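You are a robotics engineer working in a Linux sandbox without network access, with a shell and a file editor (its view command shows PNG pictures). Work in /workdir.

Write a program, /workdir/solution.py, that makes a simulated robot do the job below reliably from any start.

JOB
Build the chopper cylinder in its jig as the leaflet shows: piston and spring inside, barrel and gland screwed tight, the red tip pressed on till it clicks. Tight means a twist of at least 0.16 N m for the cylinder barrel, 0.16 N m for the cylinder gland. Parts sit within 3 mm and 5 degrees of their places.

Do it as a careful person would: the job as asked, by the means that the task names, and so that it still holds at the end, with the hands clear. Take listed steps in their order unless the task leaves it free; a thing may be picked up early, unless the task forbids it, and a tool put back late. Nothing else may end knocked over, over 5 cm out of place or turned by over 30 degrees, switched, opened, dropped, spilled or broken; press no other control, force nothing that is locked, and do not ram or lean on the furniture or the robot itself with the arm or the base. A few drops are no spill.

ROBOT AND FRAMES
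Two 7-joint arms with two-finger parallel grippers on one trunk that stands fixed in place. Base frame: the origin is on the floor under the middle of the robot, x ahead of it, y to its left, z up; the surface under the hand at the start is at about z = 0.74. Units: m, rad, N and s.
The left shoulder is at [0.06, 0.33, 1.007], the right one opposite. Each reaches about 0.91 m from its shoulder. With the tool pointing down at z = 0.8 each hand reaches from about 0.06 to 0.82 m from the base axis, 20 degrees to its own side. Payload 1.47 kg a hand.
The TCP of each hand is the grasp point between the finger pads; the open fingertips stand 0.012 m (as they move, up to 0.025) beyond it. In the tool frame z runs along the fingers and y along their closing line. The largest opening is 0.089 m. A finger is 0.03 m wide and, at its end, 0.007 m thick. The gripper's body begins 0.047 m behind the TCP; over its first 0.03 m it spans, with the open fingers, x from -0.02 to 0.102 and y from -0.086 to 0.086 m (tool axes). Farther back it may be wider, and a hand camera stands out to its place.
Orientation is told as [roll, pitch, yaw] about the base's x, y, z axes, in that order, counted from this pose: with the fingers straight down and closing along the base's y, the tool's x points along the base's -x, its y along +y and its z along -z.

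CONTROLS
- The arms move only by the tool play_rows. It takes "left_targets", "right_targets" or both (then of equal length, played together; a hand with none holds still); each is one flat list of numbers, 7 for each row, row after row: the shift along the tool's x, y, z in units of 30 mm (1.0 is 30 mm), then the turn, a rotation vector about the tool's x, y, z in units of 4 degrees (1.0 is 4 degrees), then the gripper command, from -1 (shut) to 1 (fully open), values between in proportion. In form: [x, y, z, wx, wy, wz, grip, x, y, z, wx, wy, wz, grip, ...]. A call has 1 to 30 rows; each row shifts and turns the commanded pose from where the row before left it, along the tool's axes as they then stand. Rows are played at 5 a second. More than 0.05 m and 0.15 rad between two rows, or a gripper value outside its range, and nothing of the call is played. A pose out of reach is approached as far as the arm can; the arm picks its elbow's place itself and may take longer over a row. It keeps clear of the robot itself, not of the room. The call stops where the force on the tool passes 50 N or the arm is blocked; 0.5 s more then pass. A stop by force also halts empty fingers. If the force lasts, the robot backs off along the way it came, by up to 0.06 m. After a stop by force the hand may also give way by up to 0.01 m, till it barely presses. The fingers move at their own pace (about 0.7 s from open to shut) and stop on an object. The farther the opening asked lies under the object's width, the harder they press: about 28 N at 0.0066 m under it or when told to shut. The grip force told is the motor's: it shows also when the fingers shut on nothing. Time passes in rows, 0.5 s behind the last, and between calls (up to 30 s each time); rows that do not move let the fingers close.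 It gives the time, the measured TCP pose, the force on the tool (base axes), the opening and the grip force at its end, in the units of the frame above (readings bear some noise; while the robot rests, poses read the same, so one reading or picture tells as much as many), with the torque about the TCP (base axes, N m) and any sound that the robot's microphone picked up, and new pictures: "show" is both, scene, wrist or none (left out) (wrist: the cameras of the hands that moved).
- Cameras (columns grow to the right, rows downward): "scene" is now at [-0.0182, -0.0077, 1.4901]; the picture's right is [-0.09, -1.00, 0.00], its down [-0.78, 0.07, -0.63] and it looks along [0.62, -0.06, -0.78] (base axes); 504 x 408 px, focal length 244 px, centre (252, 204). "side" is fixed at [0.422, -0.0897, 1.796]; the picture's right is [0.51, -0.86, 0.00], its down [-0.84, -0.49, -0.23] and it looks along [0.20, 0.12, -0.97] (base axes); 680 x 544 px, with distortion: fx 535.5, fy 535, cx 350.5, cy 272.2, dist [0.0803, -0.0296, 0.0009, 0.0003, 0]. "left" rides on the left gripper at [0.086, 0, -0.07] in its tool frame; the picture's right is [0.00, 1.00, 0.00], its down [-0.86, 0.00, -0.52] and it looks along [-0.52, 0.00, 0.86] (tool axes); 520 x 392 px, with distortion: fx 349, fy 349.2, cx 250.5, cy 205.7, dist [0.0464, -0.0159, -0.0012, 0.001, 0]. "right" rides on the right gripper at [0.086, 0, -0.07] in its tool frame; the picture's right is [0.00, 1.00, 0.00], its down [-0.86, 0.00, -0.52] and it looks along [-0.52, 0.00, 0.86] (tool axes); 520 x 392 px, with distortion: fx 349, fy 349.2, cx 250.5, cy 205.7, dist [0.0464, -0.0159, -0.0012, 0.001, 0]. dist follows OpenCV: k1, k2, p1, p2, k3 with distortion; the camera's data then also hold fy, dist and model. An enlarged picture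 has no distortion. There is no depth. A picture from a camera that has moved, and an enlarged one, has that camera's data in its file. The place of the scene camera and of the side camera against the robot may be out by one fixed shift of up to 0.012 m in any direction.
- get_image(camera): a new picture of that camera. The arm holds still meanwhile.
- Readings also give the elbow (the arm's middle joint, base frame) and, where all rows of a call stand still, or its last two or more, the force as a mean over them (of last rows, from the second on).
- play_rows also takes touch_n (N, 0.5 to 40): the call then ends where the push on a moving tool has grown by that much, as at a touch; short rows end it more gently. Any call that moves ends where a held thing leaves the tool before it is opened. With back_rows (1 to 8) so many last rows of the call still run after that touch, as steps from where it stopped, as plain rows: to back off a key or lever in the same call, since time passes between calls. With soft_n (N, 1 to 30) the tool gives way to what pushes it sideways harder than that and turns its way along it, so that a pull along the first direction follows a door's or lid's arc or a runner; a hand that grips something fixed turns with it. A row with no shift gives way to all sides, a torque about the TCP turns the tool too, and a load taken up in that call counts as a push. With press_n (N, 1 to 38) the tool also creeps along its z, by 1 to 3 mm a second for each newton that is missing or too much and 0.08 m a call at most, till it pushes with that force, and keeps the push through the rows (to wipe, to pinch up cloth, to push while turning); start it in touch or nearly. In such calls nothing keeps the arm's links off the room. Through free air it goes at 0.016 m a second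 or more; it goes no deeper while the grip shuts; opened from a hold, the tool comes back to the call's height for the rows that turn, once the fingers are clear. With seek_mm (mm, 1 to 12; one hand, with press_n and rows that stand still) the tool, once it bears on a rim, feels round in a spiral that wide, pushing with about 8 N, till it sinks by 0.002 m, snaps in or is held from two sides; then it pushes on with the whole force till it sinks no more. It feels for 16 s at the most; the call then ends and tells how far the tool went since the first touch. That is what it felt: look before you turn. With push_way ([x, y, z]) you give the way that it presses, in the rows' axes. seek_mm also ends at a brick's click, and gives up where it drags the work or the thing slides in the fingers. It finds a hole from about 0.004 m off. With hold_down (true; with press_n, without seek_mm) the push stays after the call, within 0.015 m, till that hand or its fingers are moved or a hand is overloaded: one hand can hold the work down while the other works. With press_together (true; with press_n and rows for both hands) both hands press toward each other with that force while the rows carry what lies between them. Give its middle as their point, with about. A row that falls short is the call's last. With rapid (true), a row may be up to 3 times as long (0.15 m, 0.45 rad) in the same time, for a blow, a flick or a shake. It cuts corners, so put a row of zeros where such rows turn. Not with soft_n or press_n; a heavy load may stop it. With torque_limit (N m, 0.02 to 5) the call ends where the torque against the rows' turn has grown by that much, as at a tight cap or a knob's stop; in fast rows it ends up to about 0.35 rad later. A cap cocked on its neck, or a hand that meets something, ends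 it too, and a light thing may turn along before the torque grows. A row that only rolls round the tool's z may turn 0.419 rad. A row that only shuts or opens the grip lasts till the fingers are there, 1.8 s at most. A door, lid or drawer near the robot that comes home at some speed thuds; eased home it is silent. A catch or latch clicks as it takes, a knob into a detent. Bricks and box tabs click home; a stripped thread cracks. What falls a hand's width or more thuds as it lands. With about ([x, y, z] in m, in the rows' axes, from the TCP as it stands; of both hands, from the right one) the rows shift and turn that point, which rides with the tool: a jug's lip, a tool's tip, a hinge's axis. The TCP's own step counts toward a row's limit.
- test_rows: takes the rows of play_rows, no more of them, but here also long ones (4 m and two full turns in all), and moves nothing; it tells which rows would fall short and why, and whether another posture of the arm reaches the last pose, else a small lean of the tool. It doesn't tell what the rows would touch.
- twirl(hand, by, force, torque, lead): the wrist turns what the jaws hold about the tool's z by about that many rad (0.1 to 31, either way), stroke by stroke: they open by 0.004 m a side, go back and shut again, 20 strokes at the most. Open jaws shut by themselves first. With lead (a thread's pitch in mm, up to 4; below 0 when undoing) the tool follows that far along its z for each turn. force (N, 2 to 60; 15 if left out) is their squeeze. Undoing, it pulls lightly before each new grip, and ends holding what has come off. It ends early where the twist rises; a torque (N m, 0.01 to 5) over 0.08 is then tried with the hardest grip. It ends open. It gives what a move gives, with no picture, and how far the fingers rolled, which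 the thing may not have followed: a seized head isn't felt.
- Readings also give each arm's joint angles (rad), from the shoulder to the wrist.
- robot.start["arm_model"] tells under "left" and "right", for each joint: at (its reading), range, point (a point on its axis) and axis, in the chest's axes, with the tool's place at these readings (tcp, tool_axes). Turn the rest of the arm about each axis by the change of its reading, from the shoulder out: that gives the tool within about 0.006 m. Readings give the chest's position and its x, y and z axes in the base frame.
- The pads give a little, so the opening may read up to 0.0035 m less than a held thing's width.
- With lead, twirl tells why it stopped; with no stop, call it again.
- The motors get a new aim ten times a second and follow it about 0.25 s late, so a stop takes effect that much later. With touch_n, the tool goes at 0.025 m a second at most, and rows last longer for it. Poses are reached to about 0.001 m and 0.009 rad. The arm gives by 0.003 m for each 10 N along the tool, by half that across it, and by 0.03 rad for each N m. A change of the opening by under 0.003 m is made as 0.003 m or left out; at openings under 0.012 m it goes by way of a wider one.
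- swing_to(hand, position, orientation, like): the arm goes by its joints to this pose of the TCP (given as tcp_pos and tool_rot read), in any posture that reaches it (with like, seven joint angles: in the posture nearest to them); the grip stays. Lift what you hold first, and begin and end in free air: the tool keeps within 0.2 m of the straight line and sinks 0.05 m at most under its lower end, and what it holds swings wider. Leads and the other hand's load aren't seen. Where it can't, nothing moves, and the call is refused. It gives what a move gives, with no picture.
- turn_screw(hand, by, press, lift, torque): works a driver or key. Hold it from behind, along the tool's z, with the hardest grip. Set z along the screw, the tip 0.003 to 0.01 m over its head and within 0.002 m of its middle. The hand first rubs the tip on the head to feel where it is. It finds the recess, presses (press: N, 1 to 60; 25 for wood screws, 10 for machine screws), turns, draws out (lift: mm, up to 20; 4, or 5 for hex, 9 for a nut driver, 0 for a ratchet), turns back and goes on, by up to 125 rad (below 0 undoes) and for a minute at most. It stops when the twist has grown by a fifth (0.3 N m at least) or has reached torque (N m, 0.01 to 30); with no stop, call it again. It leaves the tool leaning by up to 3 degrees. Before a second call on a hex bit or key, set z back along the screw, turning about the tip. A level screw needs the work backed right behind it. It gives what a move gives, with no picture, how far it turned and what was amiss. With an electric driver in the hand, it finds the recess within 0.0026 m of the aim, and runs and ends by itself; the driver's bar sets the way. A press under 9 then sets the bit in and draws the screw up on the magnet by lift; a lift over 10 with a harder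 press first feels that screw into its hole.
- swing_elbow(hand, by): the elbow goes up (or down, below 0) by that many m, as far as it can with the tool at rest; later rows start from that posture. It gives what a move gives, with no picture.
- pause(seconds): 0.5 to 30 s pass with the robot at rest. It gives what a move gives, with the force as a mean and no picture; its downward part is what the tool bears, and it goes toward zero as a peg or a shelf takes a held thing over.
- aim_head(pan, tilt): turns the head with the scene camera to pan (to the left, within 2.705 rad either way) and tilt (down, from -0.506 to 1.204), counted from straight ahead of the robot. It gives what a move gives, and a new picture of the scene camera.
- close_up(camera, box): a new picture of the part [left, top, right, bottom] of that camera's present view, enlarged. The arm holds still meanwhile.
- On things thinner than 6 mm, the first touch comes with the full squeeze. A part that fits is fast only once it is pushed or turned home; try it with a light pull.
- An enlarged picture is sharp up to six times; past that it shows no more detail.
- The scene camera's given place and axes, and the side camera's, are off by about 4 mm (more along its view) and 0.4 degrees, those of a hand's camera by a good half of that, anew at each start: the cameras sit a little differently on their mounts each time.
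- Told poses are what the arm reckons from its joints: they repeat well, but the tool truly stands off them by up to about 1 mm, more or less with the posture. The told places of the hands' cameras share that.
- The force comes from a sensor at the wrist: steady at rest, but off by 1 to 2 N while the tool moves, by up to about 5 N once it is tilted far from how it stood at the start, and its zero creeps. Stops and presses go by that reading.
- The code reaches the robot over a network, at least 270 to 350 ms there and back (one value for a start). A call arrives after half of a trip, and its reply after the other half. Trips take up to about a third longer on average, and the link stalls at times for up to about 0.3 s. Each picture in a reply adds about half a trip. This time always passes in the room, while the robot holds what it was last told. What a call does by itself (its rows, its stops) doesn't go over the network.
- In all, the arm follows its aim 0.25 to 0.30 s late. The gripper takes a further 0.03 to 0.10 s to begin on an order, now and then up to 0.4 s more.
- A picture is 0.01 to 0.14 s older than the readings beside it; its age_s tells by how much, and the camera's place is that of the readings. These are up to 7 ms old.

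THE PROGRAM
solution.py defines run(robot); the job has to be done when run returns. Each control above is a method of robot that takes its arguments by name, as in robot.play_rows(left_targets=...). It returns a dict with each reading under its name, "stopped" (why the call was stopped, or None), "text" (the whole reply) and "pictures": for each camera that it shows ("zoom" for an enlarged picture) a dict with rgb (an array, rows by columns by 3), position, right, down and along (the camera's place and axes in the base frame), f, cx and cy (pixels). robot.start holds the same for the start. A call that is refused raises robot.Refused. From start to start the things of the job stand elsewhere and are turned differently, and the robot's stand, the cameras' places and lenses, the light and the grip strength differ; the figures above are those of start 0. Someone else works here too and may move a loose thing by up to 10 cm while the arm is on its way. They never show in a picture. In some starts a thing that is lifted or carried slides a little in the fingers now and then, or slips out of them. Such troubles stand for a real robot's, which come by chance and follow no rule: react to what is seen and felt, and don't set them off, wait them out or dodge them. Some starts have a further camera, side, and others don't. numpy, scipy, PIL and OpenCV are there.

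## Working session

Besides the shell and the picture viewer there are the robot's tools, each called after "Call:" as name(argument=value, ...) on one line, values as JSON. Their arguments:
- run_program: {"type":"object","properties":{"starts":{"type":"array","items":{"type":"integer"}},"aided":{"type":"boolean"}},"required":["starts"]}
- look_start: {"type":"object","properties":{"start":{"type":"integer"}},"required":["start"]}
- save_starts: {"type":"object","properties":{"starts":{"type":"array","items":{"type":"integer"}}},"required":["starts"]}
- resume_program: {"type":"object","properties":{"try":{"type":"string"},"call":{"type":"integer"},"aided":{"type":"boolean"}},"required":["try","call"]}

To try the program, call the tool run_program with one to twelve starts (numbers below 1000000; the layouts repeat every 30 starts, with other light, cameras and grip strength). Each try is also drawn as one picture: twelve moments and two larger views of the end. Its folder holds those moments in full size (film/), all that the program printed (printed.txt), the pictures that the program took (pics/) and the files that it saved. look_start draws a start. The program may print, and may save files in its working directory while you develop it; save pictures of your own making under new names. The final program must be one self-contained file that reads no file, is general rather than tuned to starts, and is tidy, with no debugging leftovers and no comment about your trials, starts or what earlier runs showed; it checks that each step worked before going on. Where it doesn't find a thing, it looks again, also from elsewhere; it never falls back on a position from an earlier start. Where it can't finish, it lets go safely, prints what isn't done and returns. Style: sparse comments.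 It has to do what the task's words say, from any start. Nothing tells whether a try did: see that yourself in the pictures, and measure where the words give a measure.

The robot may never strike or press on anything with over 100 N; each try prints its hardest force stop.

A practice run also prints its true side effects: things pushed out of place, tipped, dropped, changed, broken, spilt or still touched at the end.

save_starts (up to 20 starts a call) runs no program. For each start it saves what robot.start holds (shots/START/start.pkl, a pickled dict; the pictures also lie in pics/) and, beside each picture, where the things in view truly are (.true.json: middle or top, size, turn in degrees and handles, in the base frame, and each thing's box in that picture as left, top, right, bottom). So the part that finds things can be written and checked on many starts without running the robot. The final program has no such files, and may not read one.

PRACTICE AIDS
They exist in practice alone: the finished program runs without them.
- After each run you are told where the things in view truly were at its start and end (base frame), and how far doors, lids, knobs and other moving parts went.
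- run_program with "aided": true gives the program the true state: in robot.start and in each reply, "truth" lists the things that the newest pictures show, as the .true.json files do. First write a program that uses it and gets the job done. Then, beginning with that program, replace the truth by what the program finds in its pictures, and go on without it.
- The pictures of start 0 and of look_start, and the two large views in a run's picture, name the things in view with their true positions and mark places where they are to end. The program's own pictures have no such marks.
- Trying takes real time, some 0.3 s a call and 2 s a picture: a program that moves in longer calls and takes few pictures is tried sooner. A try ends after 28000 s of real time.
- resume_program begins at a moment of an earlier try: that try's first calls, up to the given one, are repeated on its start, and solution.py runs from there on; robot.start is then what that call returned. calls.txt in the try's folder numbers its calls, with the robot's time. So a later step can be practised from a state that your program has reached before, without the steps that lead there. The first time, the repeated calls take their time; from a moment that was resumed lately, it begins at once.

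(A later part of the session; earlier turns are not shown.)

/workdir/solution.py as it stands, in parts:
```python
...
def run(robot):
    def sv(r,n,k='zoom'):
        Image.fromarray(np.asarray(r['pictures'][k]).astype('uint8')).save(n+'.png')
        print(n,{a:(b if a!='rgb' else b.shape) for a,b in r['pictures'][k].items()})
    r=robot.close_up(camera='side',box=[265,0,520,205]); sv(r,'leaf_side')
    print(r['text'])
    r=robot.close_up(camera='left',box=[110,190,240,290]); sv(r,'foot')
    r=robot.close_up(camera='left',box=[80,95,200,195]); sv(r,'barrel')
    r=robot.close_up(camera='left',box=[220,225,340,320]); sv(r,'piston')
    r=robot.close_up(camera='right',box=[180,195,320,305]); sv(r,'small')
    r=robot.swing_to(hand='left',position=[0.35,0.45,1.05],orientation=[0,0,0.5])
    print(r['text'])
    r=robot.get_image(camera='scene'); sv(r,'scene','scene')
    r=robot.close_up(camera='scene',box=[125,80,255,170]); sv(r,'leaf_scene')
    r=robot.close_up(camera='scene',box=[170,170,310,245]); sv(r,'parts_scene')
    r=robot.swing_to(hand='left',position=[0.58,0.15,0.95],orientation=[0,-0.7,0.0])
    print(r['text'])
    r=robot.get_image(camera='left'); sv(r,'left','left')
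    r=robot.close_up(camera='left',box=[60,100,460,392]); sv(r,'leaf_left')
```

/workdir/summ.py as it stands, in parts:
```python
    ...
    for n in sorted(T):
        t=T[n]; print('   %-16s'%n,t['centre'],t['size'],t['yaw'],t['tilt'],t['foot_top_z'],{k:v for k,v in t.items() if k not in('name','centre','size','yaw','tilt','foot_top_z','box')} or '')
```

Call:
run_program(starts=[0], aided=true)

```text
start 0: the program crashed; ended at 1 s after 1 calls; force stops 0; side effects: none; picture: runs/003_start0/film.png
truly, at the start (base frame, m): piston with rod middle [0.643, 0.183, 0.792], turned 67.0 degrees; return spring middle [0.579, -0.18, 0.758], turned 35.0 degrees; cylinder barrel middle [0.494, 0.024, 0.76], turned -179.0 degrees; cylinder gland middle [0.667, -0.228, 0.753], turned -167.0 degrees; rod tip middle [0.572, -0.119, 0.749], turned 23.0 degrees; cylinder foot middle [0.624, 0.05, 0.768], turned -90.0 degrees
truly, at the end (base frame, m): piston with rod middle [0.643, 0.183, 0.792], turned 67.0 degrees; return spring middle [0.579, -0.18, 0.758], turned 35.0 degrees; cylinder barrel middle [0.494, 0.024, 0.76], turned -179.0 degrees; cylinder gland middle [0.667, -0.228, 0.753], turned -167.0 degrees; rod tip middle [0.572, -0.119, 0.749], turned 23.0 degrees; cylinder foot middle [0.624, 0.05, 0.768], turned -90.0 degrees
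Traceback (most recent call last):
  File "solution.py", line 7, in run
    r=robot.close_up(camera='side',box=[265,0,520,205]); sv(r,'leaf_side')
                                                         ~~^^^^^^^^^^^^^^^
  File "solution.py", line 5, in sv
    Image.fromarray(np.asarray(r['pictures'][k]).astype('uint8')).save(n+'.png')
                    ~~~~~~~~~~~~~~~~~~~~~~~~~~~~~~~~~~~^^^^^^^^^
TypeError: int() argument must be a string, a bytes-like object or a real number, not 'dict'
```

```bash
cd /workdir; sed -i "s/np.asarray(r\['pictures'\]\[k\])/np.asarray(r['pictures'][k]['rgb'])/" solution.py
```

```text
(no output)
```

Call:
run_program(starts=[0], aided=true)

```text
start 0: the program ran to its end; ended at 10 s after 12 calls; force stops 0; side effects: none; picture: runs/004_start0/film.png
truly, at the start (base frame, m): piston with rod middle [0.643, 0.183, 0.792], turned 67.0 degrees; return spring middle [0.579, -0.18, 0.758], turned 35.0 degrees; cylinder barrel middle [0.494, 0.024, 0.76], turned -179.0 degrees; cylinder gland middle [0.667, -0.228, 0.753], turned -167.0 degrees; rod tip middle [0.572, -0.119, 0.749], turned 23.0 degrees; cylinder foot middle [0.624, 0.05, 0.768], turned -90.0 degrees
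truly, at the end (base frame, m): piston with rod middle [0.643, 0.183, 0.792], turned 67.0 degrees; return spring middle [0.579, -0.18, 0.758], turned 35.0 degrees; cylinder barrel middle [0.494, 0.024, 0.76], turned -179.0 degrees; cylinder gland middle [0.667, -0.228, 0.753], turned -167.0 degrees; rod tip middle [0.572, -0.119, 0.749], turned 23.0 degrees; cylinder foot middle [0.624, 0.05, 0.768], turned -90.0 degrees; leaflet middle [0.961, 0.163, 0.873], turned -90.0 degrees
pper_width: 0.0888
right_gripper_force: 0.1
right_joint angles: [1.429, -0.464, -0.864, 2.14, -0.36, 1.333, -2.435]
right_elbow: [0.0849, -0.435, 1.2839]
chest position: [-0.0001, 0.0001, 1.007]
chest axes: [[1.0, 0.0002, 0.0], [-0.0002, 1.0, -0.0001], [0.0, 0.0001, 1.0]]
head pan, tilt: [-0.093, 0.895]
scene {'position': array([-0.0183, -0.0077,  1.4901]), 'right': array([-0.0922, -0.9957,  0.    ]), 'down': array([-0.7767,  0.0719, -0.6257]), 'along': array([ 0.6231, -0.0577, -0.78  ]), 'f': 243.6, 'cx': 252.0, 'cy': 204.0, 'age_s': 0.046, 'rgb': (408, 504, 3)}
leaf_scene {'position': array([-0.0182, -0.0077,  1.4901]), 'right': array([-0.0923, -0.9957,  0.    ]), 'down': array([-0.7767,  0.072 , -0.6257]), 'along': array([ 0.6231, -0.0577, -0.78  ]), 'f': 944.4, 'cx': 492.4, 'cy': 510.3, 'age_s': 0.047, 'rgb': (408, 504, 3)}
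parts_scene {'position': array([-0.0182, -0.0077,  1.4901]), 'right': array([-0.0923, -0.9957,  0.    ]), 'down': array([-0.7767,  0.072 , -0.6257]), 'along': array([ 0.6231, -0.0577, -0.78  ]), 'f': 876.9, 'cx': 295.2, 'cy': 191.4, 'age_s': 0.039, 'rgb': (408, 504, 3)}
time: 9.2
left_tcp_pos: [0.58, 0.1501, 0.9498]
left_tool_rot: [0.0, -0.7, -0.002]
left_contact_force: [-0.3, 0.1, -0.3]
left_torque: [-0.01, -0.08, -0.01]
left_gripper_width: 0.0888
left_gripper_force: 0.0
left_joint angles: [0.428, 0.007, -0.117, 2.321, -0.969, 0.239, -1.948]
left_elbow: [0.1122, 0.313, 1.3001]
right_tcp_pos: [0.4261, -0.1794, 1.027]
right_tool_rot: [-0.002, 0.0, 0.002]
right_contact_force: [0.0, -0.3, 0.0]
right_torque: [0.03, -0.02, 0.0]
right_gripper_width: 0.0888
right_gripper_force: 0.1
right_joint angles: [1.428, -0.464, -0.864, 2.14, -0.36, 1.333, -2.435]
right_elbow: [0.085, -0.436, 1.284]
chest position: [0.0001, -0.0001, 1.007]
chest axes: [[1.0, -0.0001, 0.0], [0.0001, 1.0, 0.0001], [0.0, -0.0001, 1.0]]
head pan, tilt: [-0.093, 0.895]
left {'position': array([0.4695, 0.1505, 0.9488]), 'right': array([ 0.0017,  1.    , -0.0017]), 'down': array([0.3208, 0.0011, 0.9472]), 'along': array([ 0.9472, -0.0022, -0.3208]), 'f': 349.0, 'cx': 250.5, 'cy': 205.7, 'fy': 349.2, 'dist': array([ 0.0464, -0.0159, -0.0012,  0.001 ,  0.    ]), 'model': 'radial', 'age_s': 0.052, 'rgb': (392, 520, 3)}
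leaf_left {'position': array([0.4695, 0.1506, 0.949 ]), 'right': array([ 0.0016,  1.    , -0.0022]), 'down': array([0.3205, 0.0016, 0.9473]), 'along': array([ 0.9473, -0.0023, -0.3205]), 'f': 459.8, 'cx': 248.3, 'cy': 143.5, 'age_s': 0.043, 'rgb': (392, 520, 3)}
```

View /workdir/runs/004_start0/leaf_side.png

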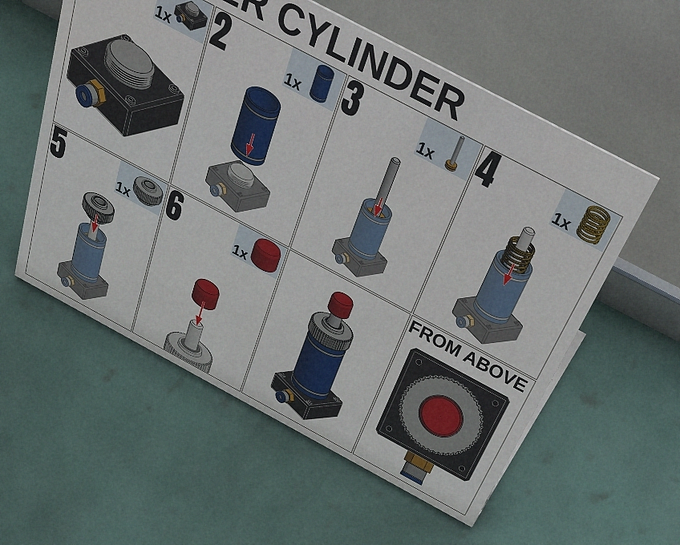

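View /workdir/runs/004_start0/leaf_left.png

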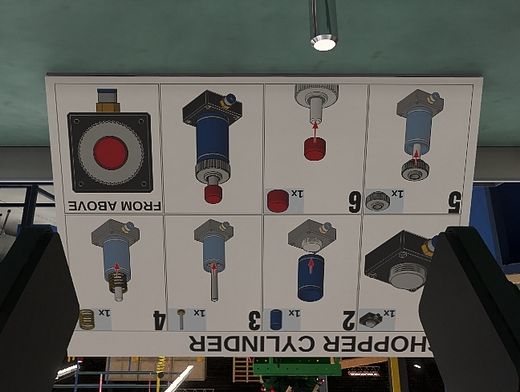

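```bash
cd /workdir; cat > mont.py <<'E'
import sys
from PIL import Image
def mont(files,out,cols=2,scale=1.0):
    ims=[Image.open(f).convert('RGB') for f in files]
    ims=[i.resize((int(i.width*scale),int(i.height*scale)),Image.LANCZOS) for i in ims]
    w=max(i.width for i in ims);h=max(i.height for i in ims)
    rows=(len(ims)+cols-1)//cols
    M=Image.new('RGB',(w*cols,h*rows))
    for k,i in enumerate(ims): M.paste(i,((k%cols)*w,(k//cols)*h))
    M.save(out)
if __name__=='__main__':
    mont(sys.argv[4:],sys.argv[1],int(sys.argv[2]),float(sys.argv[3]))
E
cd runs/004_start0; python3 ../../mont.py /workdir/m.png 3 1 foot.png barrel.png piston.png small.png parts_scene.png left.png
```

```text
(no output)
```

View /workdir/m.png

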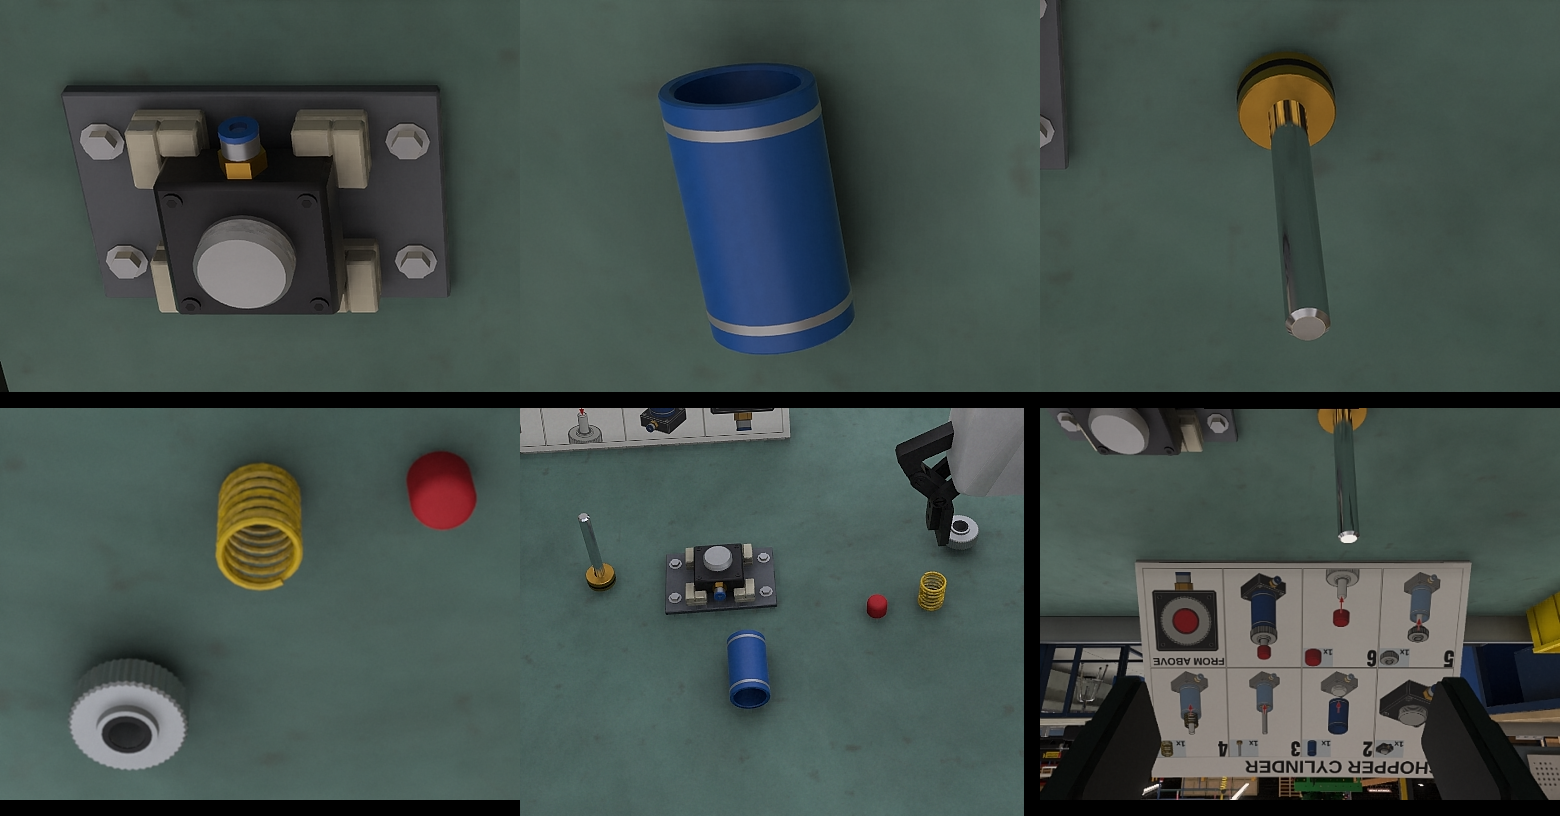

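```bash
cd /workdir; python3 mont.py m.png 4 0.75 $(for i in 1 2 3 4 5 6 7 8 9 10 11 12; do echo shots/$i/pics/000_side.png; done);  python3 mont.py m2.png 4 1 $(for i in 1 2 3 4 5 6 7 8 9 10 11 12; do echo shots/$i/pics/000_scene.png; done)
```

```text
(no output)
```

View /workdir/m.png

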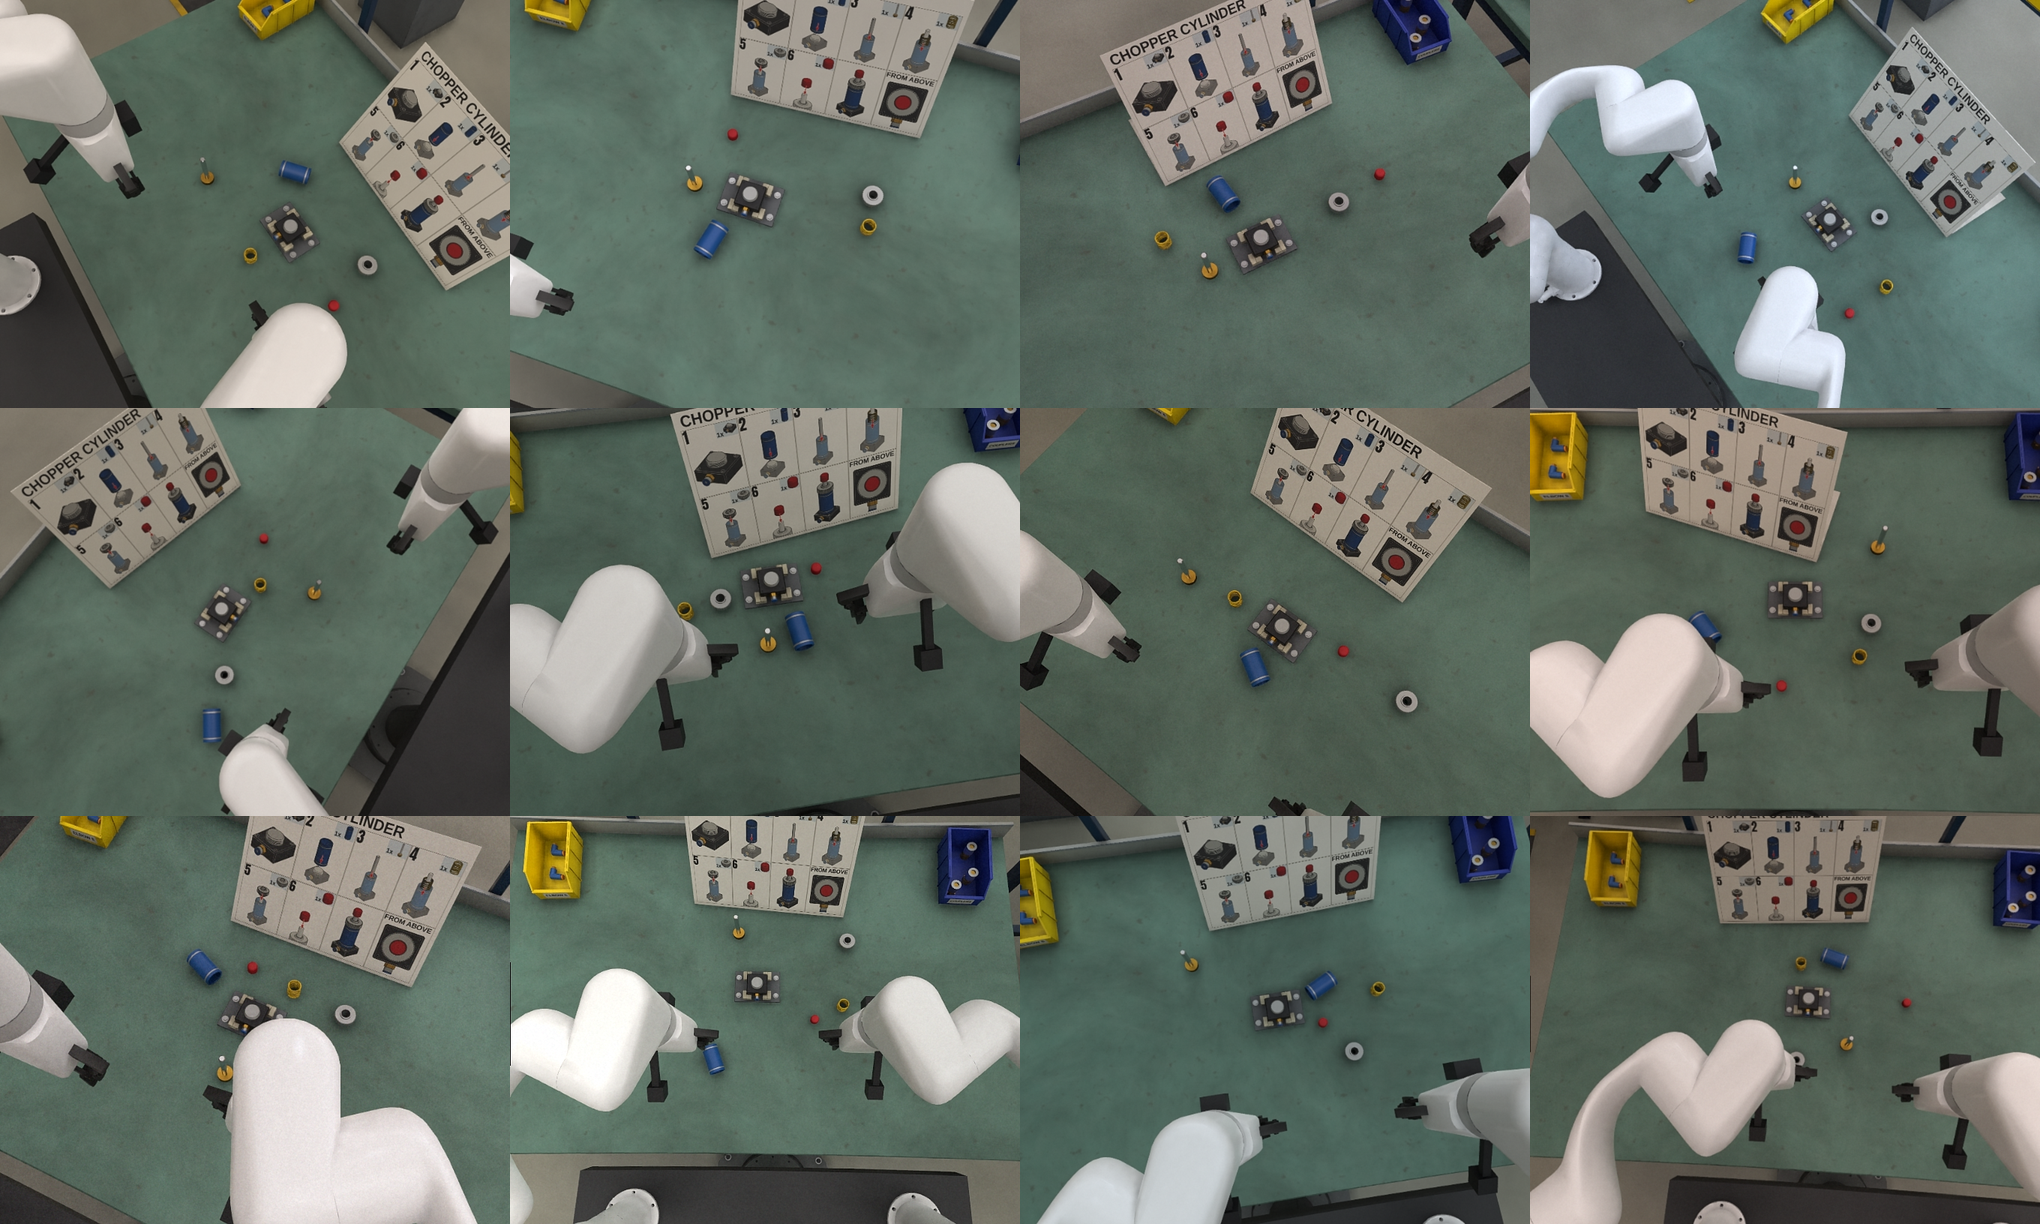

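View /workdir/m2.png

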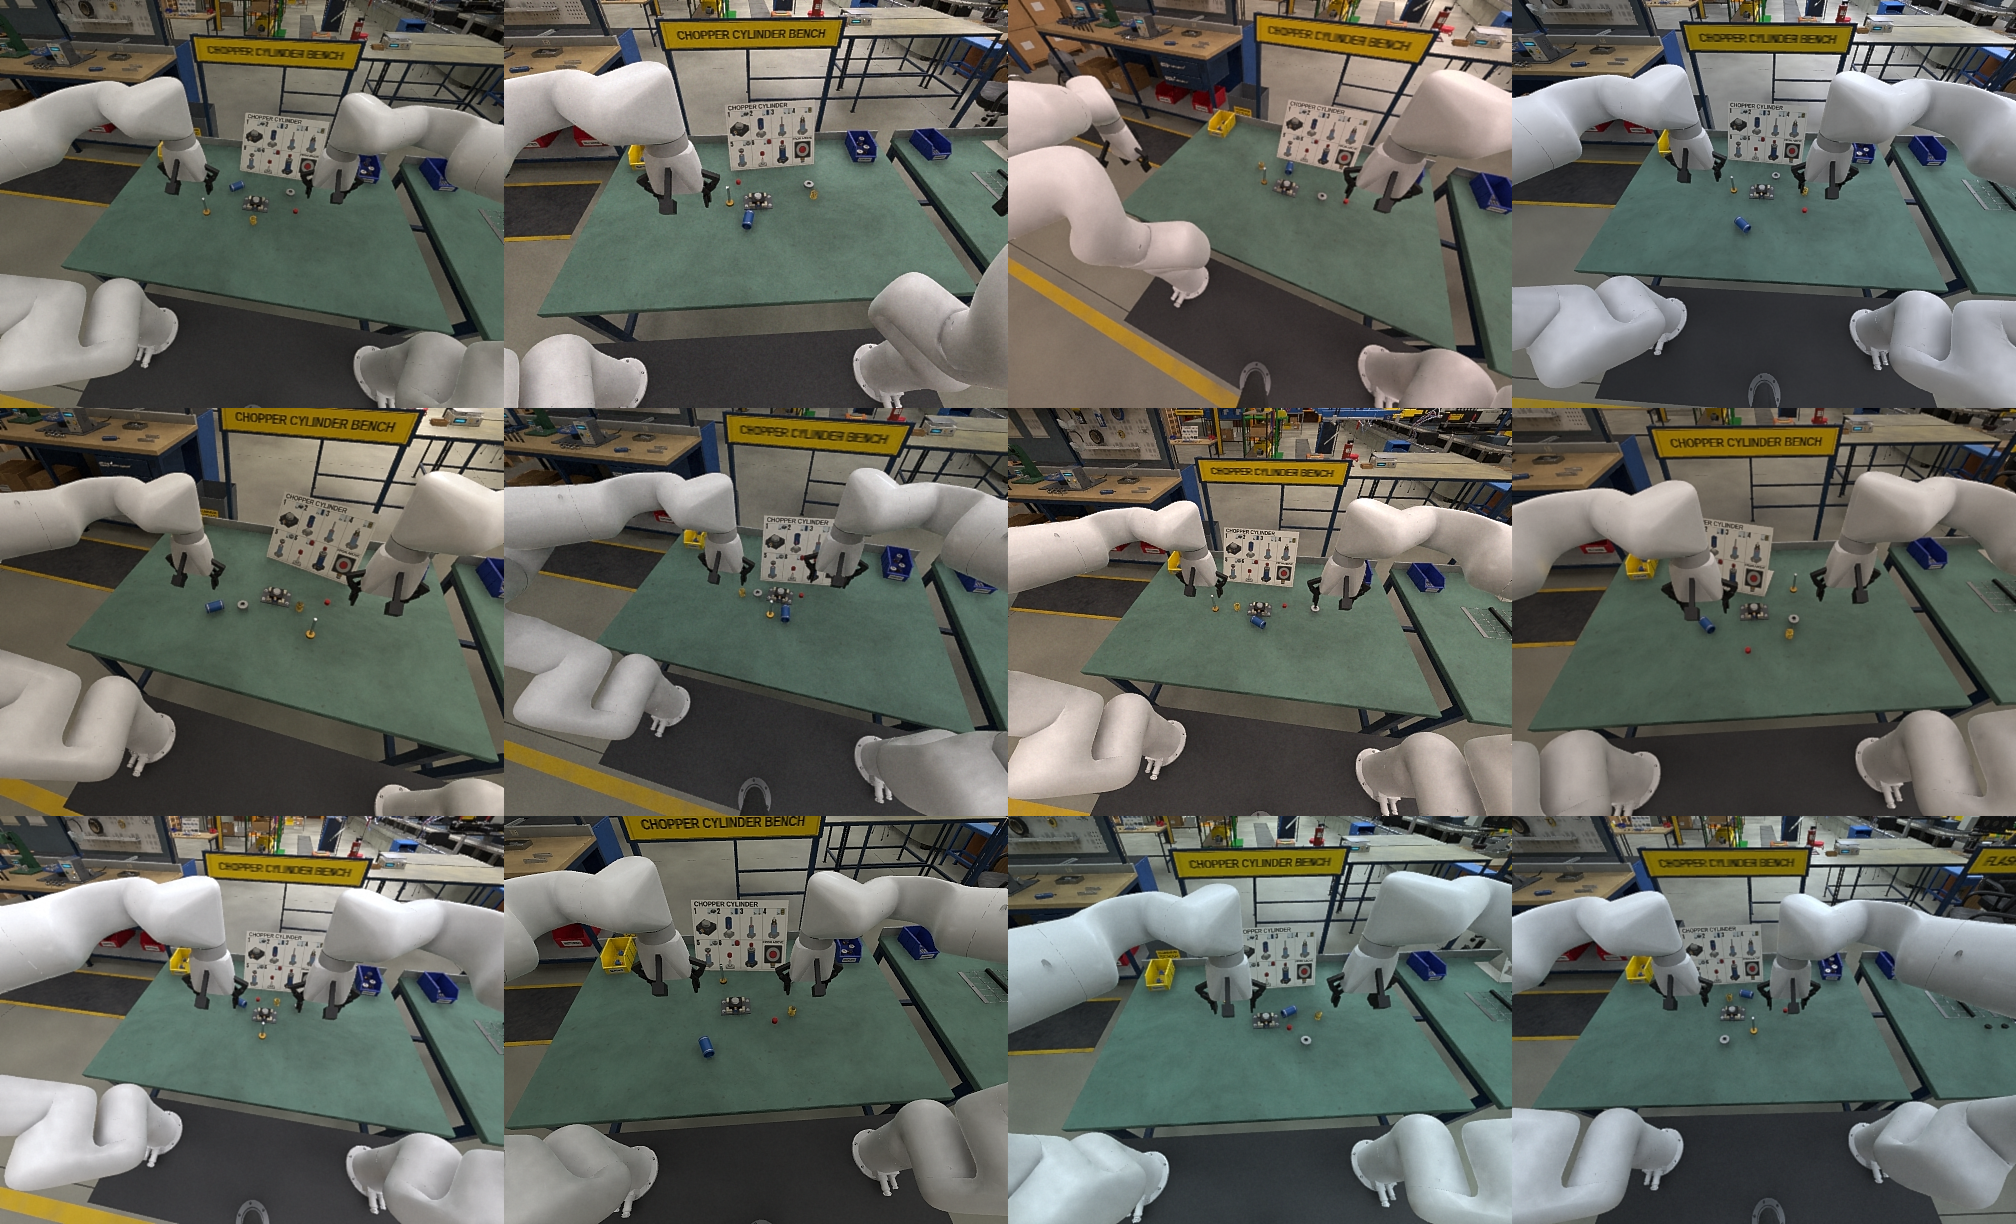

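```bash
cd /workdir; cat > reach.py <<'E'
import json,glob,pickle,numpy as np
def ray(p,u,v):
    d=p['along']+p['right']*(u-p['cx'])/p['f']+p['down']*(v-p['cy'])/p['f']; return d
for s,uv in((2,(753-510,196)),(3,(1261-1020,237))):
    d=pickle.load(open(f'shots/{s}/start.pkl','rb'));p=d['pictures']['side']
    r=ray(p,uv[0]/.75,uv[1]/.75);print(s,p['position']+r*(0.784-p['position'][2])/r[2])
for s in range(30):
    T={}
    for f in glob.glob(f'shots/{s}/pics/*.true.json'):
        for t in json.load(open(f))['things']: T[t['name']]=t
    o='%2d '%s
    for n in ['cylinder foot','cylinder barrel','piston with rod','return spring','cylinder gland','rod tip']:
        if n not in T: o+=' '*18; continue
        c=np.array(T[n]['centre'][:2])
        o+='%s %.3f %.3f | '%(n.split()[-1][:2],np.linalg.norm(c-[.06,.33]),np.linalg.norm(c-[.06,-.33]))
    print(o)
E
python3 reach.py
```

```text
2 [ 0.67256531 -0.05327755  0.784     ]
3 [0.62323429 0.15078861 0.784     ]
 0 fo 0.630 0.680 | ba 0.531 0.560 | ro 0.601 0.777 | sp 0.728 0.540 | gl 0.825 0.616 | ti 0.681 0.554 | 
 1 fo 0.608 0.708 | ba 0.671 0.855 | ro 0.480 0.806 | sp 0.518 0.628 | gl 0.770 0.717 | ti 0.694 0.603 | 
 2                   ba 0.610 0.605 | ro 0.665 0.733 | sp 0.892 0.636 | gl 0.935 0.704 | ti 0.800 0.827 | 
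 3                   ba 0.717 0.863 | ro 0.566 0.820 | sp 0.660 0.930 | gl 0.679 0.648 | ti 0.763 0.625 | 
 4 fo 0.630 0.680 | ba 0.421 0.582 | ro 0.588 0.773 | sp 0.755 0.597 | gl 0.761 0.745 | ti 0.672 0.497 | 
 5 fo 0.656 0.750 | ba 0.489 0.820 | ro 0.604 0.534 | sp 0.669 0.666 | gl 0.540 0.765 | ti 0.779 0.678 | 
 6 fo 0.630 0.680 | ba 0.560 0.571 | ro 0.513 0.602 | sp 0.545 0.774 | gl 0.578 0.735 | ti 0.703 0.655 | 
 7 fo 0.656 0.750 | ba 0.572 0.673 | ro 0.594 0.889 | sp 0.623 0.822 | gl 0.828 0.664 | ti 0.750 0.724 | 
 8 fo 0.653 0.653 | ba 0.517 0.722 | ro 0.868 0.710 | sp 0.639 0.478 | gl 0.711 0.537 | ti 0.483 0.520 | 
 9 fo 0.629 0.679 | ba 0.643 0.815 | ro 0.523 0.579 | sp 0.741 0.738 | gl 0.793 0.685 | ti 0.714 0.801 | 
10 fo 0.630 0.680 | ba 0.408 0.612 | ro 0.757 0.843 | sp 0.724 0.539 | gl 0.873 0.712 | ti 0.647 0.531 | 
11 fo 0.679 0.629 | ba 0.783 0.632 | ro 0.737 0.853 | sp 0.853 0.581 | gl 0.699 0.457 | ti 0.710 0.550 | 
12 fo 0.591 0.740 | ba 0.735 0.808 | ro 0.541 0.592 | sp 0.690 0.842 | gl 0.437 0.648 | ti 0.731 0.620 | 
13 fo 0.653 0.653 | ba 0.774 0.794 | ro 0.590 0.751 | sp 0.783 0.685 | gl 0.739 0.440 | ti 0.554 0.638 | 
14 fo 0.653 0.653 | ba 0.681 0.800 | ro 0.762 0.643 | sp 0.489 0.562 | gl 0.655 0.490 | ti 0.894 0.716 | 
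15 fo 0.630 0.680 | ba 0.478 0.680 | ro 0.411 0.586 | sp 0.562 0.382 | gl 0.663 0.590 | ti 0.583 0.741 | 
16 fo 0.592 0.741 | ba 0.595 0.646 | ro 0.502 0.566 | sp 0.711 0.709 | gl 0.658 0.545 | ti 0.789 0.765 | 
17 fo 0.679 0.629 | ba 0.586 0.397 | ro 0.559 0.690 | sp 0.825 0.697 | gl 0.722 0.742 | ti 0.589 0.606 | 
18 fo 0.679 0.629 | ba 0.808 0.779 | ro 0.428 0.646 | sp 0.637 0.436 | gl 0.570 0.444 | ti 0.836 0.710 | 
19 fo 0.630 0.680 | ba 0.726 0.774 | ro 0.736 0.591 | sp 0.816 0.599 | gl 0.720 0.511 | ti 0.584 0.868 | 
20 fo 0.696 0.696 | ba 0.802 0.653 | ro 0.703 0.849 | sp 0.817 0.581 | gl 0.745 0.509 | ti 0.627 0.745 | 
21 fo 0.764 0.720 | ba 0.542 0.715 | ro 0.578 0.832 | sp 0.844 0.708 | gl 0.679 0.640 | ti 0.734 0.471 | 
22 fo 0.653 0.653 | ba 0.514 0.761 | ro 0.621 0.852 | sp 0.612 0.504 | gl 0.776 0.733 | ti 0.744 0.603 | 
23 fo 0.592 0.741 | ba 0.676 0.709 | ro 0.577 0.567 | sp 0.519 0.577 | gl 0.663 0.520 | ti 0.723 0.816 | 
24 fo 0.679 0.629 | ba 0.776 0.748 | ro 0.642 0.790 | sp 0.700 0.526 | gl 0.497 0.577 | ti 0.655 0.526 | 
25 fo 0.679 0.629 | ba 0.639 0.455 | ro 0.622 0.709 | sp 0.466 0.501 | gl 0.846 0.636 | ti 0.760 0.519 | 
26 fo 0.721 0.674 | ba 0.576 0.569 | ro 0.916 0.761 | sp 0.636 0.701 | gl 0.673 0.446 | ti 0.774 0.557 | 
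27 fo 0.609 0.709 | ba 0.477 0.745 | ro 0.543 0.612 | sp 0.668 0.854 | gl 0.551 0.510 | ti 0.721 0.521 | 
28 fo 0.721 0.674 | ba 0.845 0.782 | ro 0.676 0.570 | sp 0.765 0.543 | gl 0.921 0.637 | ti 0.591 0.611 | 
29 fo 0.609 0.709 | ba 0.601 0.876 | ro 0.500 0.833 | sp 0.721 0.774 | gl 0.650 0.580 | ti 0.819 0.629 | 
```

```bash
mkdir -p /workdir/dev; cd /workdir/dev; cat > x0.py <<'E'
import numpy as np, cv2, json
from scipy.spatial.transform import Rotation as Rot
R0=np.diag([-1.,1,-1]); UP=np.array([0,0,1.])
def rv(v): return Rot.from_rotvec(v).as_matrix()
def rpy(a): return Rot.from_euler('xyz',a).as_matrix()@R0
def to_rpy(R): return Rot.from_matrix(R@R0).as_euler('xyz')
def down(yaw,lean=0.): return rv([0,0,yaw])@rv([0,-lean,0])@R0
class X:
    def __init__(s,robot):
        s.r=robot; s.last=robot.start; s.grip={'left':1.,'right':1.}; s.n=0
    def call(s,name,**k):
        s.last=getattr(s.r,name)(**k); s.n+=1
        return s.last
    def pose(s,h): return np.array(s.last[h+'_tcp_pos']),rpy(s.last[h+'_tool_rot'])
    def rep(s,h,tag=''):
        l=s.last
        extra=[x for x in l['text'].split('\n') if not x.startswith(('time','left_','right_','chest','head'))]
        print(f"[{s.n}] {tag} t={l['time']} p={l[h+'_tcp_pos']} r={l[h+'_tool_rot']} F={l[h+'_contact_force']} T={l[h+'_torque']} w={l[h+'_gripper_width']} g={l[h+'_gripper_force']} stop={l['stopped']}",' | '.join(extra))
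    def rows(s,h,path,step=.04,turn=.13,hold=0):
        p,R=s.pose(h); out=[]
        for p1,R1 in path:
            w=Rot.from_matrix(R.T@R1).as_rotvec()
            n=max(1,int(np.ceil(max(np.linalg.norm(p1-p)/step,np.linalg.norm(w)/turn))))
            for i in range(n):
                Ri=R@rv(w*i/n)
                out.append([*(Ri.T@(p1-p)/n/.03),*(w/n/np.radians(4)),s.grip[h]])
            p,R=p1,R1
        return out+[[0]*6+[s.grip[h]]]*hold
    def move(s,h,p,R=None,step=.04,turn=.13,hold=0,**k):
        R=s.pose(h)[1] if R is None else R
        rows=s.rows(h,[(np.array(p,float),R)],step,turn,hold)
        for i in range(0,len(rows),30):
            s.call('play_rows',**{h+'_targets':[float(x) for r in rows[i:i+30] for x in r]},**k)
            if s.last['stopped']: break
        return s.last
    def jaw(s,h,w,n=1,**k):
        s.grip[h]=float(np.clip(2*w/.0888-1,-1,1))
        return s.call('play_rows',**{h+'_targets':([0]*6+[s.grip[h]])*n},**k)
    def still(s,h,n=2,**k):
        return s.call('play_rows',**{h+'_targets':([0]*6+[s.grip[h]])*n},**k)
    def swing(s,h,p,R,**k):
        return s.call('swing_to',hand=h,position=[float(x) for x in p],orientation=[float(x) for x in to_rpy(R)],**k)
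    def save(s,pic,name):
        cv2.imwrite(name+'.png',pic['rgb'][...,::-1])
        json.dump({k:(v.tolist() if hasattr(v,'tolist') else v) for k,v in pic.items() if k!='rgb'}|{'read':{k:v for k,v in s.last.items() if k not in('pictures','text','arm_model')}},open(name+'.json','w'))
    def look(s,cam,name):
        s.save(s.call('get_image',camera=cam)['pictures'][cam],name)
    def zoom(s,cam,P,size,name):
        c=s.r.start['pictures'][cam]
        if cam in('left','right'):
            p,R=s.pose(cam); q=R.T@(np.array(P)-p)-[.086,0,-.07]
            v=np.array([q[1],q@[-.855,0,-.5185],q@[-.5185,0,.855]])
        else: v=np.array([c[k]@(np.array(P)-c['position']) for k in('right','down','along')])
        u=np.array([c['cx'],c['cy']])+c['f']*v[:2]/v[2]; H,W=c['rgb'].shape[:2]
        hw=c['f']*size/v[2]/2; hh=hw*H/W
        box=[max(0,u[0]-hw),max(0,u[1]-hh),min(W,u[0]+hw),min(H,u[1]+hh)]
        s.save(s.call('close_up',camera=cam,box=[int(b) for b in box])['pictures']['zoom'],name)
    def truth(s):
        t=s.last.get('truth')
        if t:
            for a in (t['things'] if isinstance(t,dict) else t): print('    ',a['name'],a['centre'],a['yaw'],a['tilt'],a['foot_top_z'],{k:v for k,v in a.items() if k not in('name','centre','size','yaw','tilt','foot_top_z','box')} or '')
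E
cat > e1.py <<'E'
def run(robot):
    x=X(robot); h='left'
    print(type(robot.start['truth']))
    x.swing('right',[.3,-.45,1.05],down(-.3)); x.rep('right')
    F=np.array([.624,.05,.784])
    x.move(h,F+[0,0,.08],down(0)); x.rep(h,'hover'); print(x.last['left_joint angles'])
    x.move(h,F+[0,0,.08],down(0)); x.rep(h,'again')
    x.move(h,F+[0.0005,0,.08],down(0)); x.rep(h,'+.5mm')
    x.look(h,'a0'); x.zoom(h,F,.07,'z0')
    for i,yaw in enumerate([-.8,-1.6,-2.4,-3.1]):
        x.move(h,F+[0,0,.08],down(yaw)); x.rep(h,'yaw'); print(x.last['left_joint angles'])
        x.zoom(h,F,.07,f'z{i+1}')
    x.move(h,F+[0,0,.08],down(-1.5))
    x.move(h,[.46,.024,.84],down(0,.45)); x.rep(h,'barrel')
    x.look(h,'a1'); x.zoom(h,[.46,.024,.76],.07,'b0')
    x.move(h,[.5,.024,.95],down(0,0))
    x.move(h,[.643,.183,.92],down(0)); x.rep(h,'piston'); x.look(h,'a2');x.zoom(h,[.643,.183,.79],.12,'p0')
    x.swing(h,[.3,.45,1.05],down(.3))
    h='right'
    x.swing(h,[.667,-.228,.83],down(0)); x.rep(h,'gland'); x.zoom(h,[.667,-.228,.755],.08,'g0')
    x.jaw(h,.07); x.rep(h,'jaw')
    x.move(h,[.667,-.228,.765],step=.02,touch_n=5); x.rep(h,'down')
    x.jaw(h,0); x.rep(h,'shut'); x.look(h,'a3')
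    x.move(h,[.6,-.228,.9]); x.rep(h,'up')
    x.swing(h,[.45,-.15,1.1],down(1.57,1.5)); x.rep(h,'show')
    x.zoom('scene',x.pose(h)[0],.2,'g1')
    x.move(h,[.40,-.15,1.15],down(2.4,1.9)); x.rep(h,'show')
    x.zoom('scene',x.pose(h)[0],.15,'g2'); x.truth()
E
cat x0.py e1.py > ../solution.py
```

```text
(no output)
```

Call:
run_program(starts=[0], aided=true)

```text
start 0: the program crashed; ended at 8 s after 5 calls; force stops 0; side effects: none; picture: runs/005_start0/film.png
truly, at the start (base frame, m): piston with rod middle [0.643, 0.183, 0.792], turned 67.0 degrees; return spring middle [0.579, -0.18, 0.758], turned 35.0 degrees; cylinder barrel middle [0.494, 0.024, 0.76], turned -179.0 degrees; cylinder gland middle [0.667, -0.228, 0.753], turned -167.0 degrees; rod tip middle [0.572, -0.119, 0.749], turned 23.0 degrees; cylinder foot middle [0.624, 0.05, 0.768], turned -90.0 degrees
truly, at the end (base frame, m): piston with rod middle [0.643, 0.183, 0.792], turned 67.0 degrees; return spring middle [0.579, -0.18, 0.758], turned 35.0 degrees; cylinder barrel middle [0.494, 0.024, 0.76], turned -179.0 degrees; cylinder gland middle [0.667, -0.228, 0.753], turned -167.0 degrees; rod tip middle [0.572, -0.119, 0.749], turned 23.0 degrees; cylinder foot middle [0.624, 0.05, 0.768], turned -90.0 degrees; leaflet middle [0.961, 0.163, 0.873], turned -90.0 degrees
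<class 'list'>
[1]  t=1.8 p=[0.2999, -0.4501, 1.0499] r=[0.003, -0.001, -0.3] F=[0.4, -0.3, 0.1] T=[0.05, 0.07, -0.01] w=0.0888 g=0.1 stop=None 
[2] hover t=4.8 p=[0.6244, 0.0509, 0.8649] r=[0.0, 0.0, 0.0] F=[-0.3, -0.1, 0.0] T=[0.02, -0.04, 0.0] w=0.0888 g=0.0 stop=None left joints allow a turn about the tool's z of: [0.349, -6.283]
[0.6, 0.646, -0.188, 1.442, 0.129, 1.066, -2.758]
[3] again t=5.8 p=[0.6241, 0.0497, 0.8639] r=[0.0, 0.0, -0.002] F=[-0.4, 0.0, 0.1] T=[-0.01, -0.06, 0.0] w=0.0888 g=0.1 stop=None left joints allow a turn about the tool's z of: [0.349, -6.283]
[4] +.5mm t=7.7 p=[0.6245, 0.0498, 0.8632] r=[0.0, 0.0, 0.0] F=[-0.2, 0.1, 0.0] T=[-0.02, -0.03, 0.01] w=0.0888 g=0.0 stop=None left joints allow a turn about the tool's z of: [0.349, -6.283]
Traceback (most recent call last):
  File "solution.py", line 70, in run
    x.look(h,'a0'); x.zoom(h,F,.07,'z0')
                    ~~~~~~^^^^^^^^^^^^^^
  File "solution.py", line 51, in zoom
    p,R=s.pose(cam); q=R.T@(np.array(P)-p)-[.086,0,-.07]
        ~~~~~~^^^^^
  File "solution.py", line 14, in pose
    def pose(s,h): return np.array(s.last[h+'_tcp_pos']),rpy(s.last[h+'_tool_rot'])
                                   ~~~~~~^^^^^^^^^^^^^^
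KeyError: 'left_tcp_pos'
```

```bash
cd /workdir/dev; python3 - <<'E'
s=open('x0.py').read()
s=s.replace("s.last=getattr(s.r,name)(**k); s.n+=1","s.last={**s.last,**getattr(s.r,name)(**k)}; s.n+=1")
open('x0.py','w').write(s)
s=open('e1.py').read()
s=s.replace("    x.look(h,'a0');","""    for i in range(3): x.still(h,1); x.rep(h,'still')
    for i in range(2): x.call('pause',seconds=.5); x.rep(h,'pause')
    for i in range(3): x.call('play_rows',left_targets=[0,.5/30,0,0,0,0,1]); x.rep(h,'y+.5')
    x.look(h,'a0');""")
open('e1.py','w').write(s)
E
cat x0.py e1.py > ../solution.py
```

```text
(no output)
```

Call:
run_program(starts=[0], aided=true)

```text
start 0: the program ran to its end; ended at 63 s after 42 calls; force stops 0; side effects: chopper gland is still touched; picture: runs/006_start0/film.png
truly, at the start (base frame, m): piston with rod middle [0.643, 0.183, 0.792], turned 67.0 degrees; return spring middle [0.579, -0.18, 0.758], turned 35.0 degrees; cylinder barrel middle [0.494, 0.024, 0.76], turned -179.0 degrees; cylinder gland middle [0.667, -0.228, 0.753], turned -167.0 degrees; rod tip middle [0.572, -0.119, 0.749], turned 23.0 degrees; cylinder foot middle [0.624, 0.05, 0.768], turned -90.0 degrees
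truly, at the end (base frame, m): piston with rod middle [0.643, 0.183, 0.792], turned 67.0 degrees; return spring middle [0.579, -0.18, 0.758], turned 35.0 degrees; cylinder barrel middle [0.494, 0.024, 0.76], turned -179.0 degrees; cylinder gland middle [0.392, -0.143, 1.154], turned 100.0 degrees; rod tip middle [0.572, -0.119, 0.749], turned 23.0 degrees
rad) | left joints allow a turn about the tool's z of: [0.0, -6.109]
[-0.305, 1.518, 1.789, 1.358, -1.569, 1.794, -3.061]
[21] yaw t=26.7 p=[0.6235, 0.0513, 0.8639] r=[0.004, 0.0, -0.976] F=[0.0, 0.1, 0.0] T=[-0.02, 0.01, 0.01] w=0.0888 g=0.1 stop=None left hand out of reach, approached as far as the arm can: row 1 (row 1: joint 7 at its end (1 is at the shoulder); short by 0.0 m and 0.122 rad) | left joints allow a turn about the tool's z of: [0.0, -6.109]
[-0.307, 1.518, 1.789, 1.358, -1.569, 1.796, -3.061]
[24] barrel t=31.0 p=[0.4598, 0.0233, 0.8402] r=[-0.002, -0.45, 0.001] F=[-0.3, 0.2, -0.3] T=[-0.02, -0.05, -0.03] w=0.0888 g=0.1 stop=None left joints allow a turn about the tool's z of: [1.571, -4.712]
[28] piston t=35.7 p=[0.6428, 0.1832, 0.9193] r=[0.003, -0.002, 0.0] F=[-0.4, -0.2, 0.0] T=[0.02, -0.05, 0.01] w=0.0888 g=0.1 stop=None left joints allow a turn about the tool's z of: [0.698, -5.236]
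[32] gland t=44.2 p=[0.6667, -0.2276, 0.8298] r=[-0.002, 0.003, 0.0] F=[-0.2, -0.2, 0.0] T=[0.05, -0.04, 0.01] w=0.0888 g=0.0 stop=None 
[34] jaw t=45.9 p=[0.6668, -0.2281, 0.8303] r=[-0.003, 0.001, 0.0] F=[-0.3, 0.0, 0.1] T=[0.0, -0.04, 0.01] w=0.07 g=0.1 stop=None right joints allow a turn about the tool's z of: [6.283, -0.524]
[35] down t=49.4 p=[0.6675, -0.2271, 0.765] r=[-0.003, 0.001, 0.0] F=[0.3, -0.3, 0.0] T=[0.05, 0.04, 0.01] w=0.07 g=0.0 stop=None right joints allow a turn about the tool's z of: [6.283, -0.524]
[36] shut t=51.3 p=[0.6672, -0.2278, 0.7649] r=[-0.003, 0.001, 0.0] F=[0.2, -0.3, 0.0] T=[0.05, 0.02, 0.01] w=0.0424 g=27.2 stop=None right joints allow a turn about the tool's z of: [6.283, -0.524]
[38] up t=53.6 p=[0.6, -0.2284, 0.9002] r=[-0.003, 0.001, 0.0] F=[0.3, -0.3, -0.5] T=[0.05, 0.03, 0.01] w=0.0424 g=27.4 stop=None right joints allow a turn about the tool's z of: [5.934, -0.698]
[39] show t=59.5 p=[0.4502, -0.1498, 1.1] r=[-0.042, -1.497, 1.611] F=[-0.1, -2.4, -5.6] T=[0.73, 0.0, 0.0] w=0.0424 g=27.9 stop=None 
[41] show t=62.4 p=[0.4005, -0.1509, 1.15] r=[-3.133, -1.236, -0.749] F=[-0.4, -0.9, -5.4] T=[0.39, 0.48, -0.09] w=0.0424 g=27.6 stop=None right joints allow a turn about the tool's z of: [2.094, -4.014]
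     piston with rod [0.643, 0.183, 0.792] 67.0 0 [0.74, 0.844] 
     return spring [0.579, -0.18, 0.758] 35.0 0 [0.74, 0.776] 
     cylinder barrel [0.494, 0.024, 0.76] -179.0 90 [0.74, 0.78] 
     cylinder gland [0.392, -0.143, 1.154] 100.0 109 [1.124, 1.183] 
     rod tip [0.572, -0.119, 0.749] 23.0 0 [0.74, 0.758]
```

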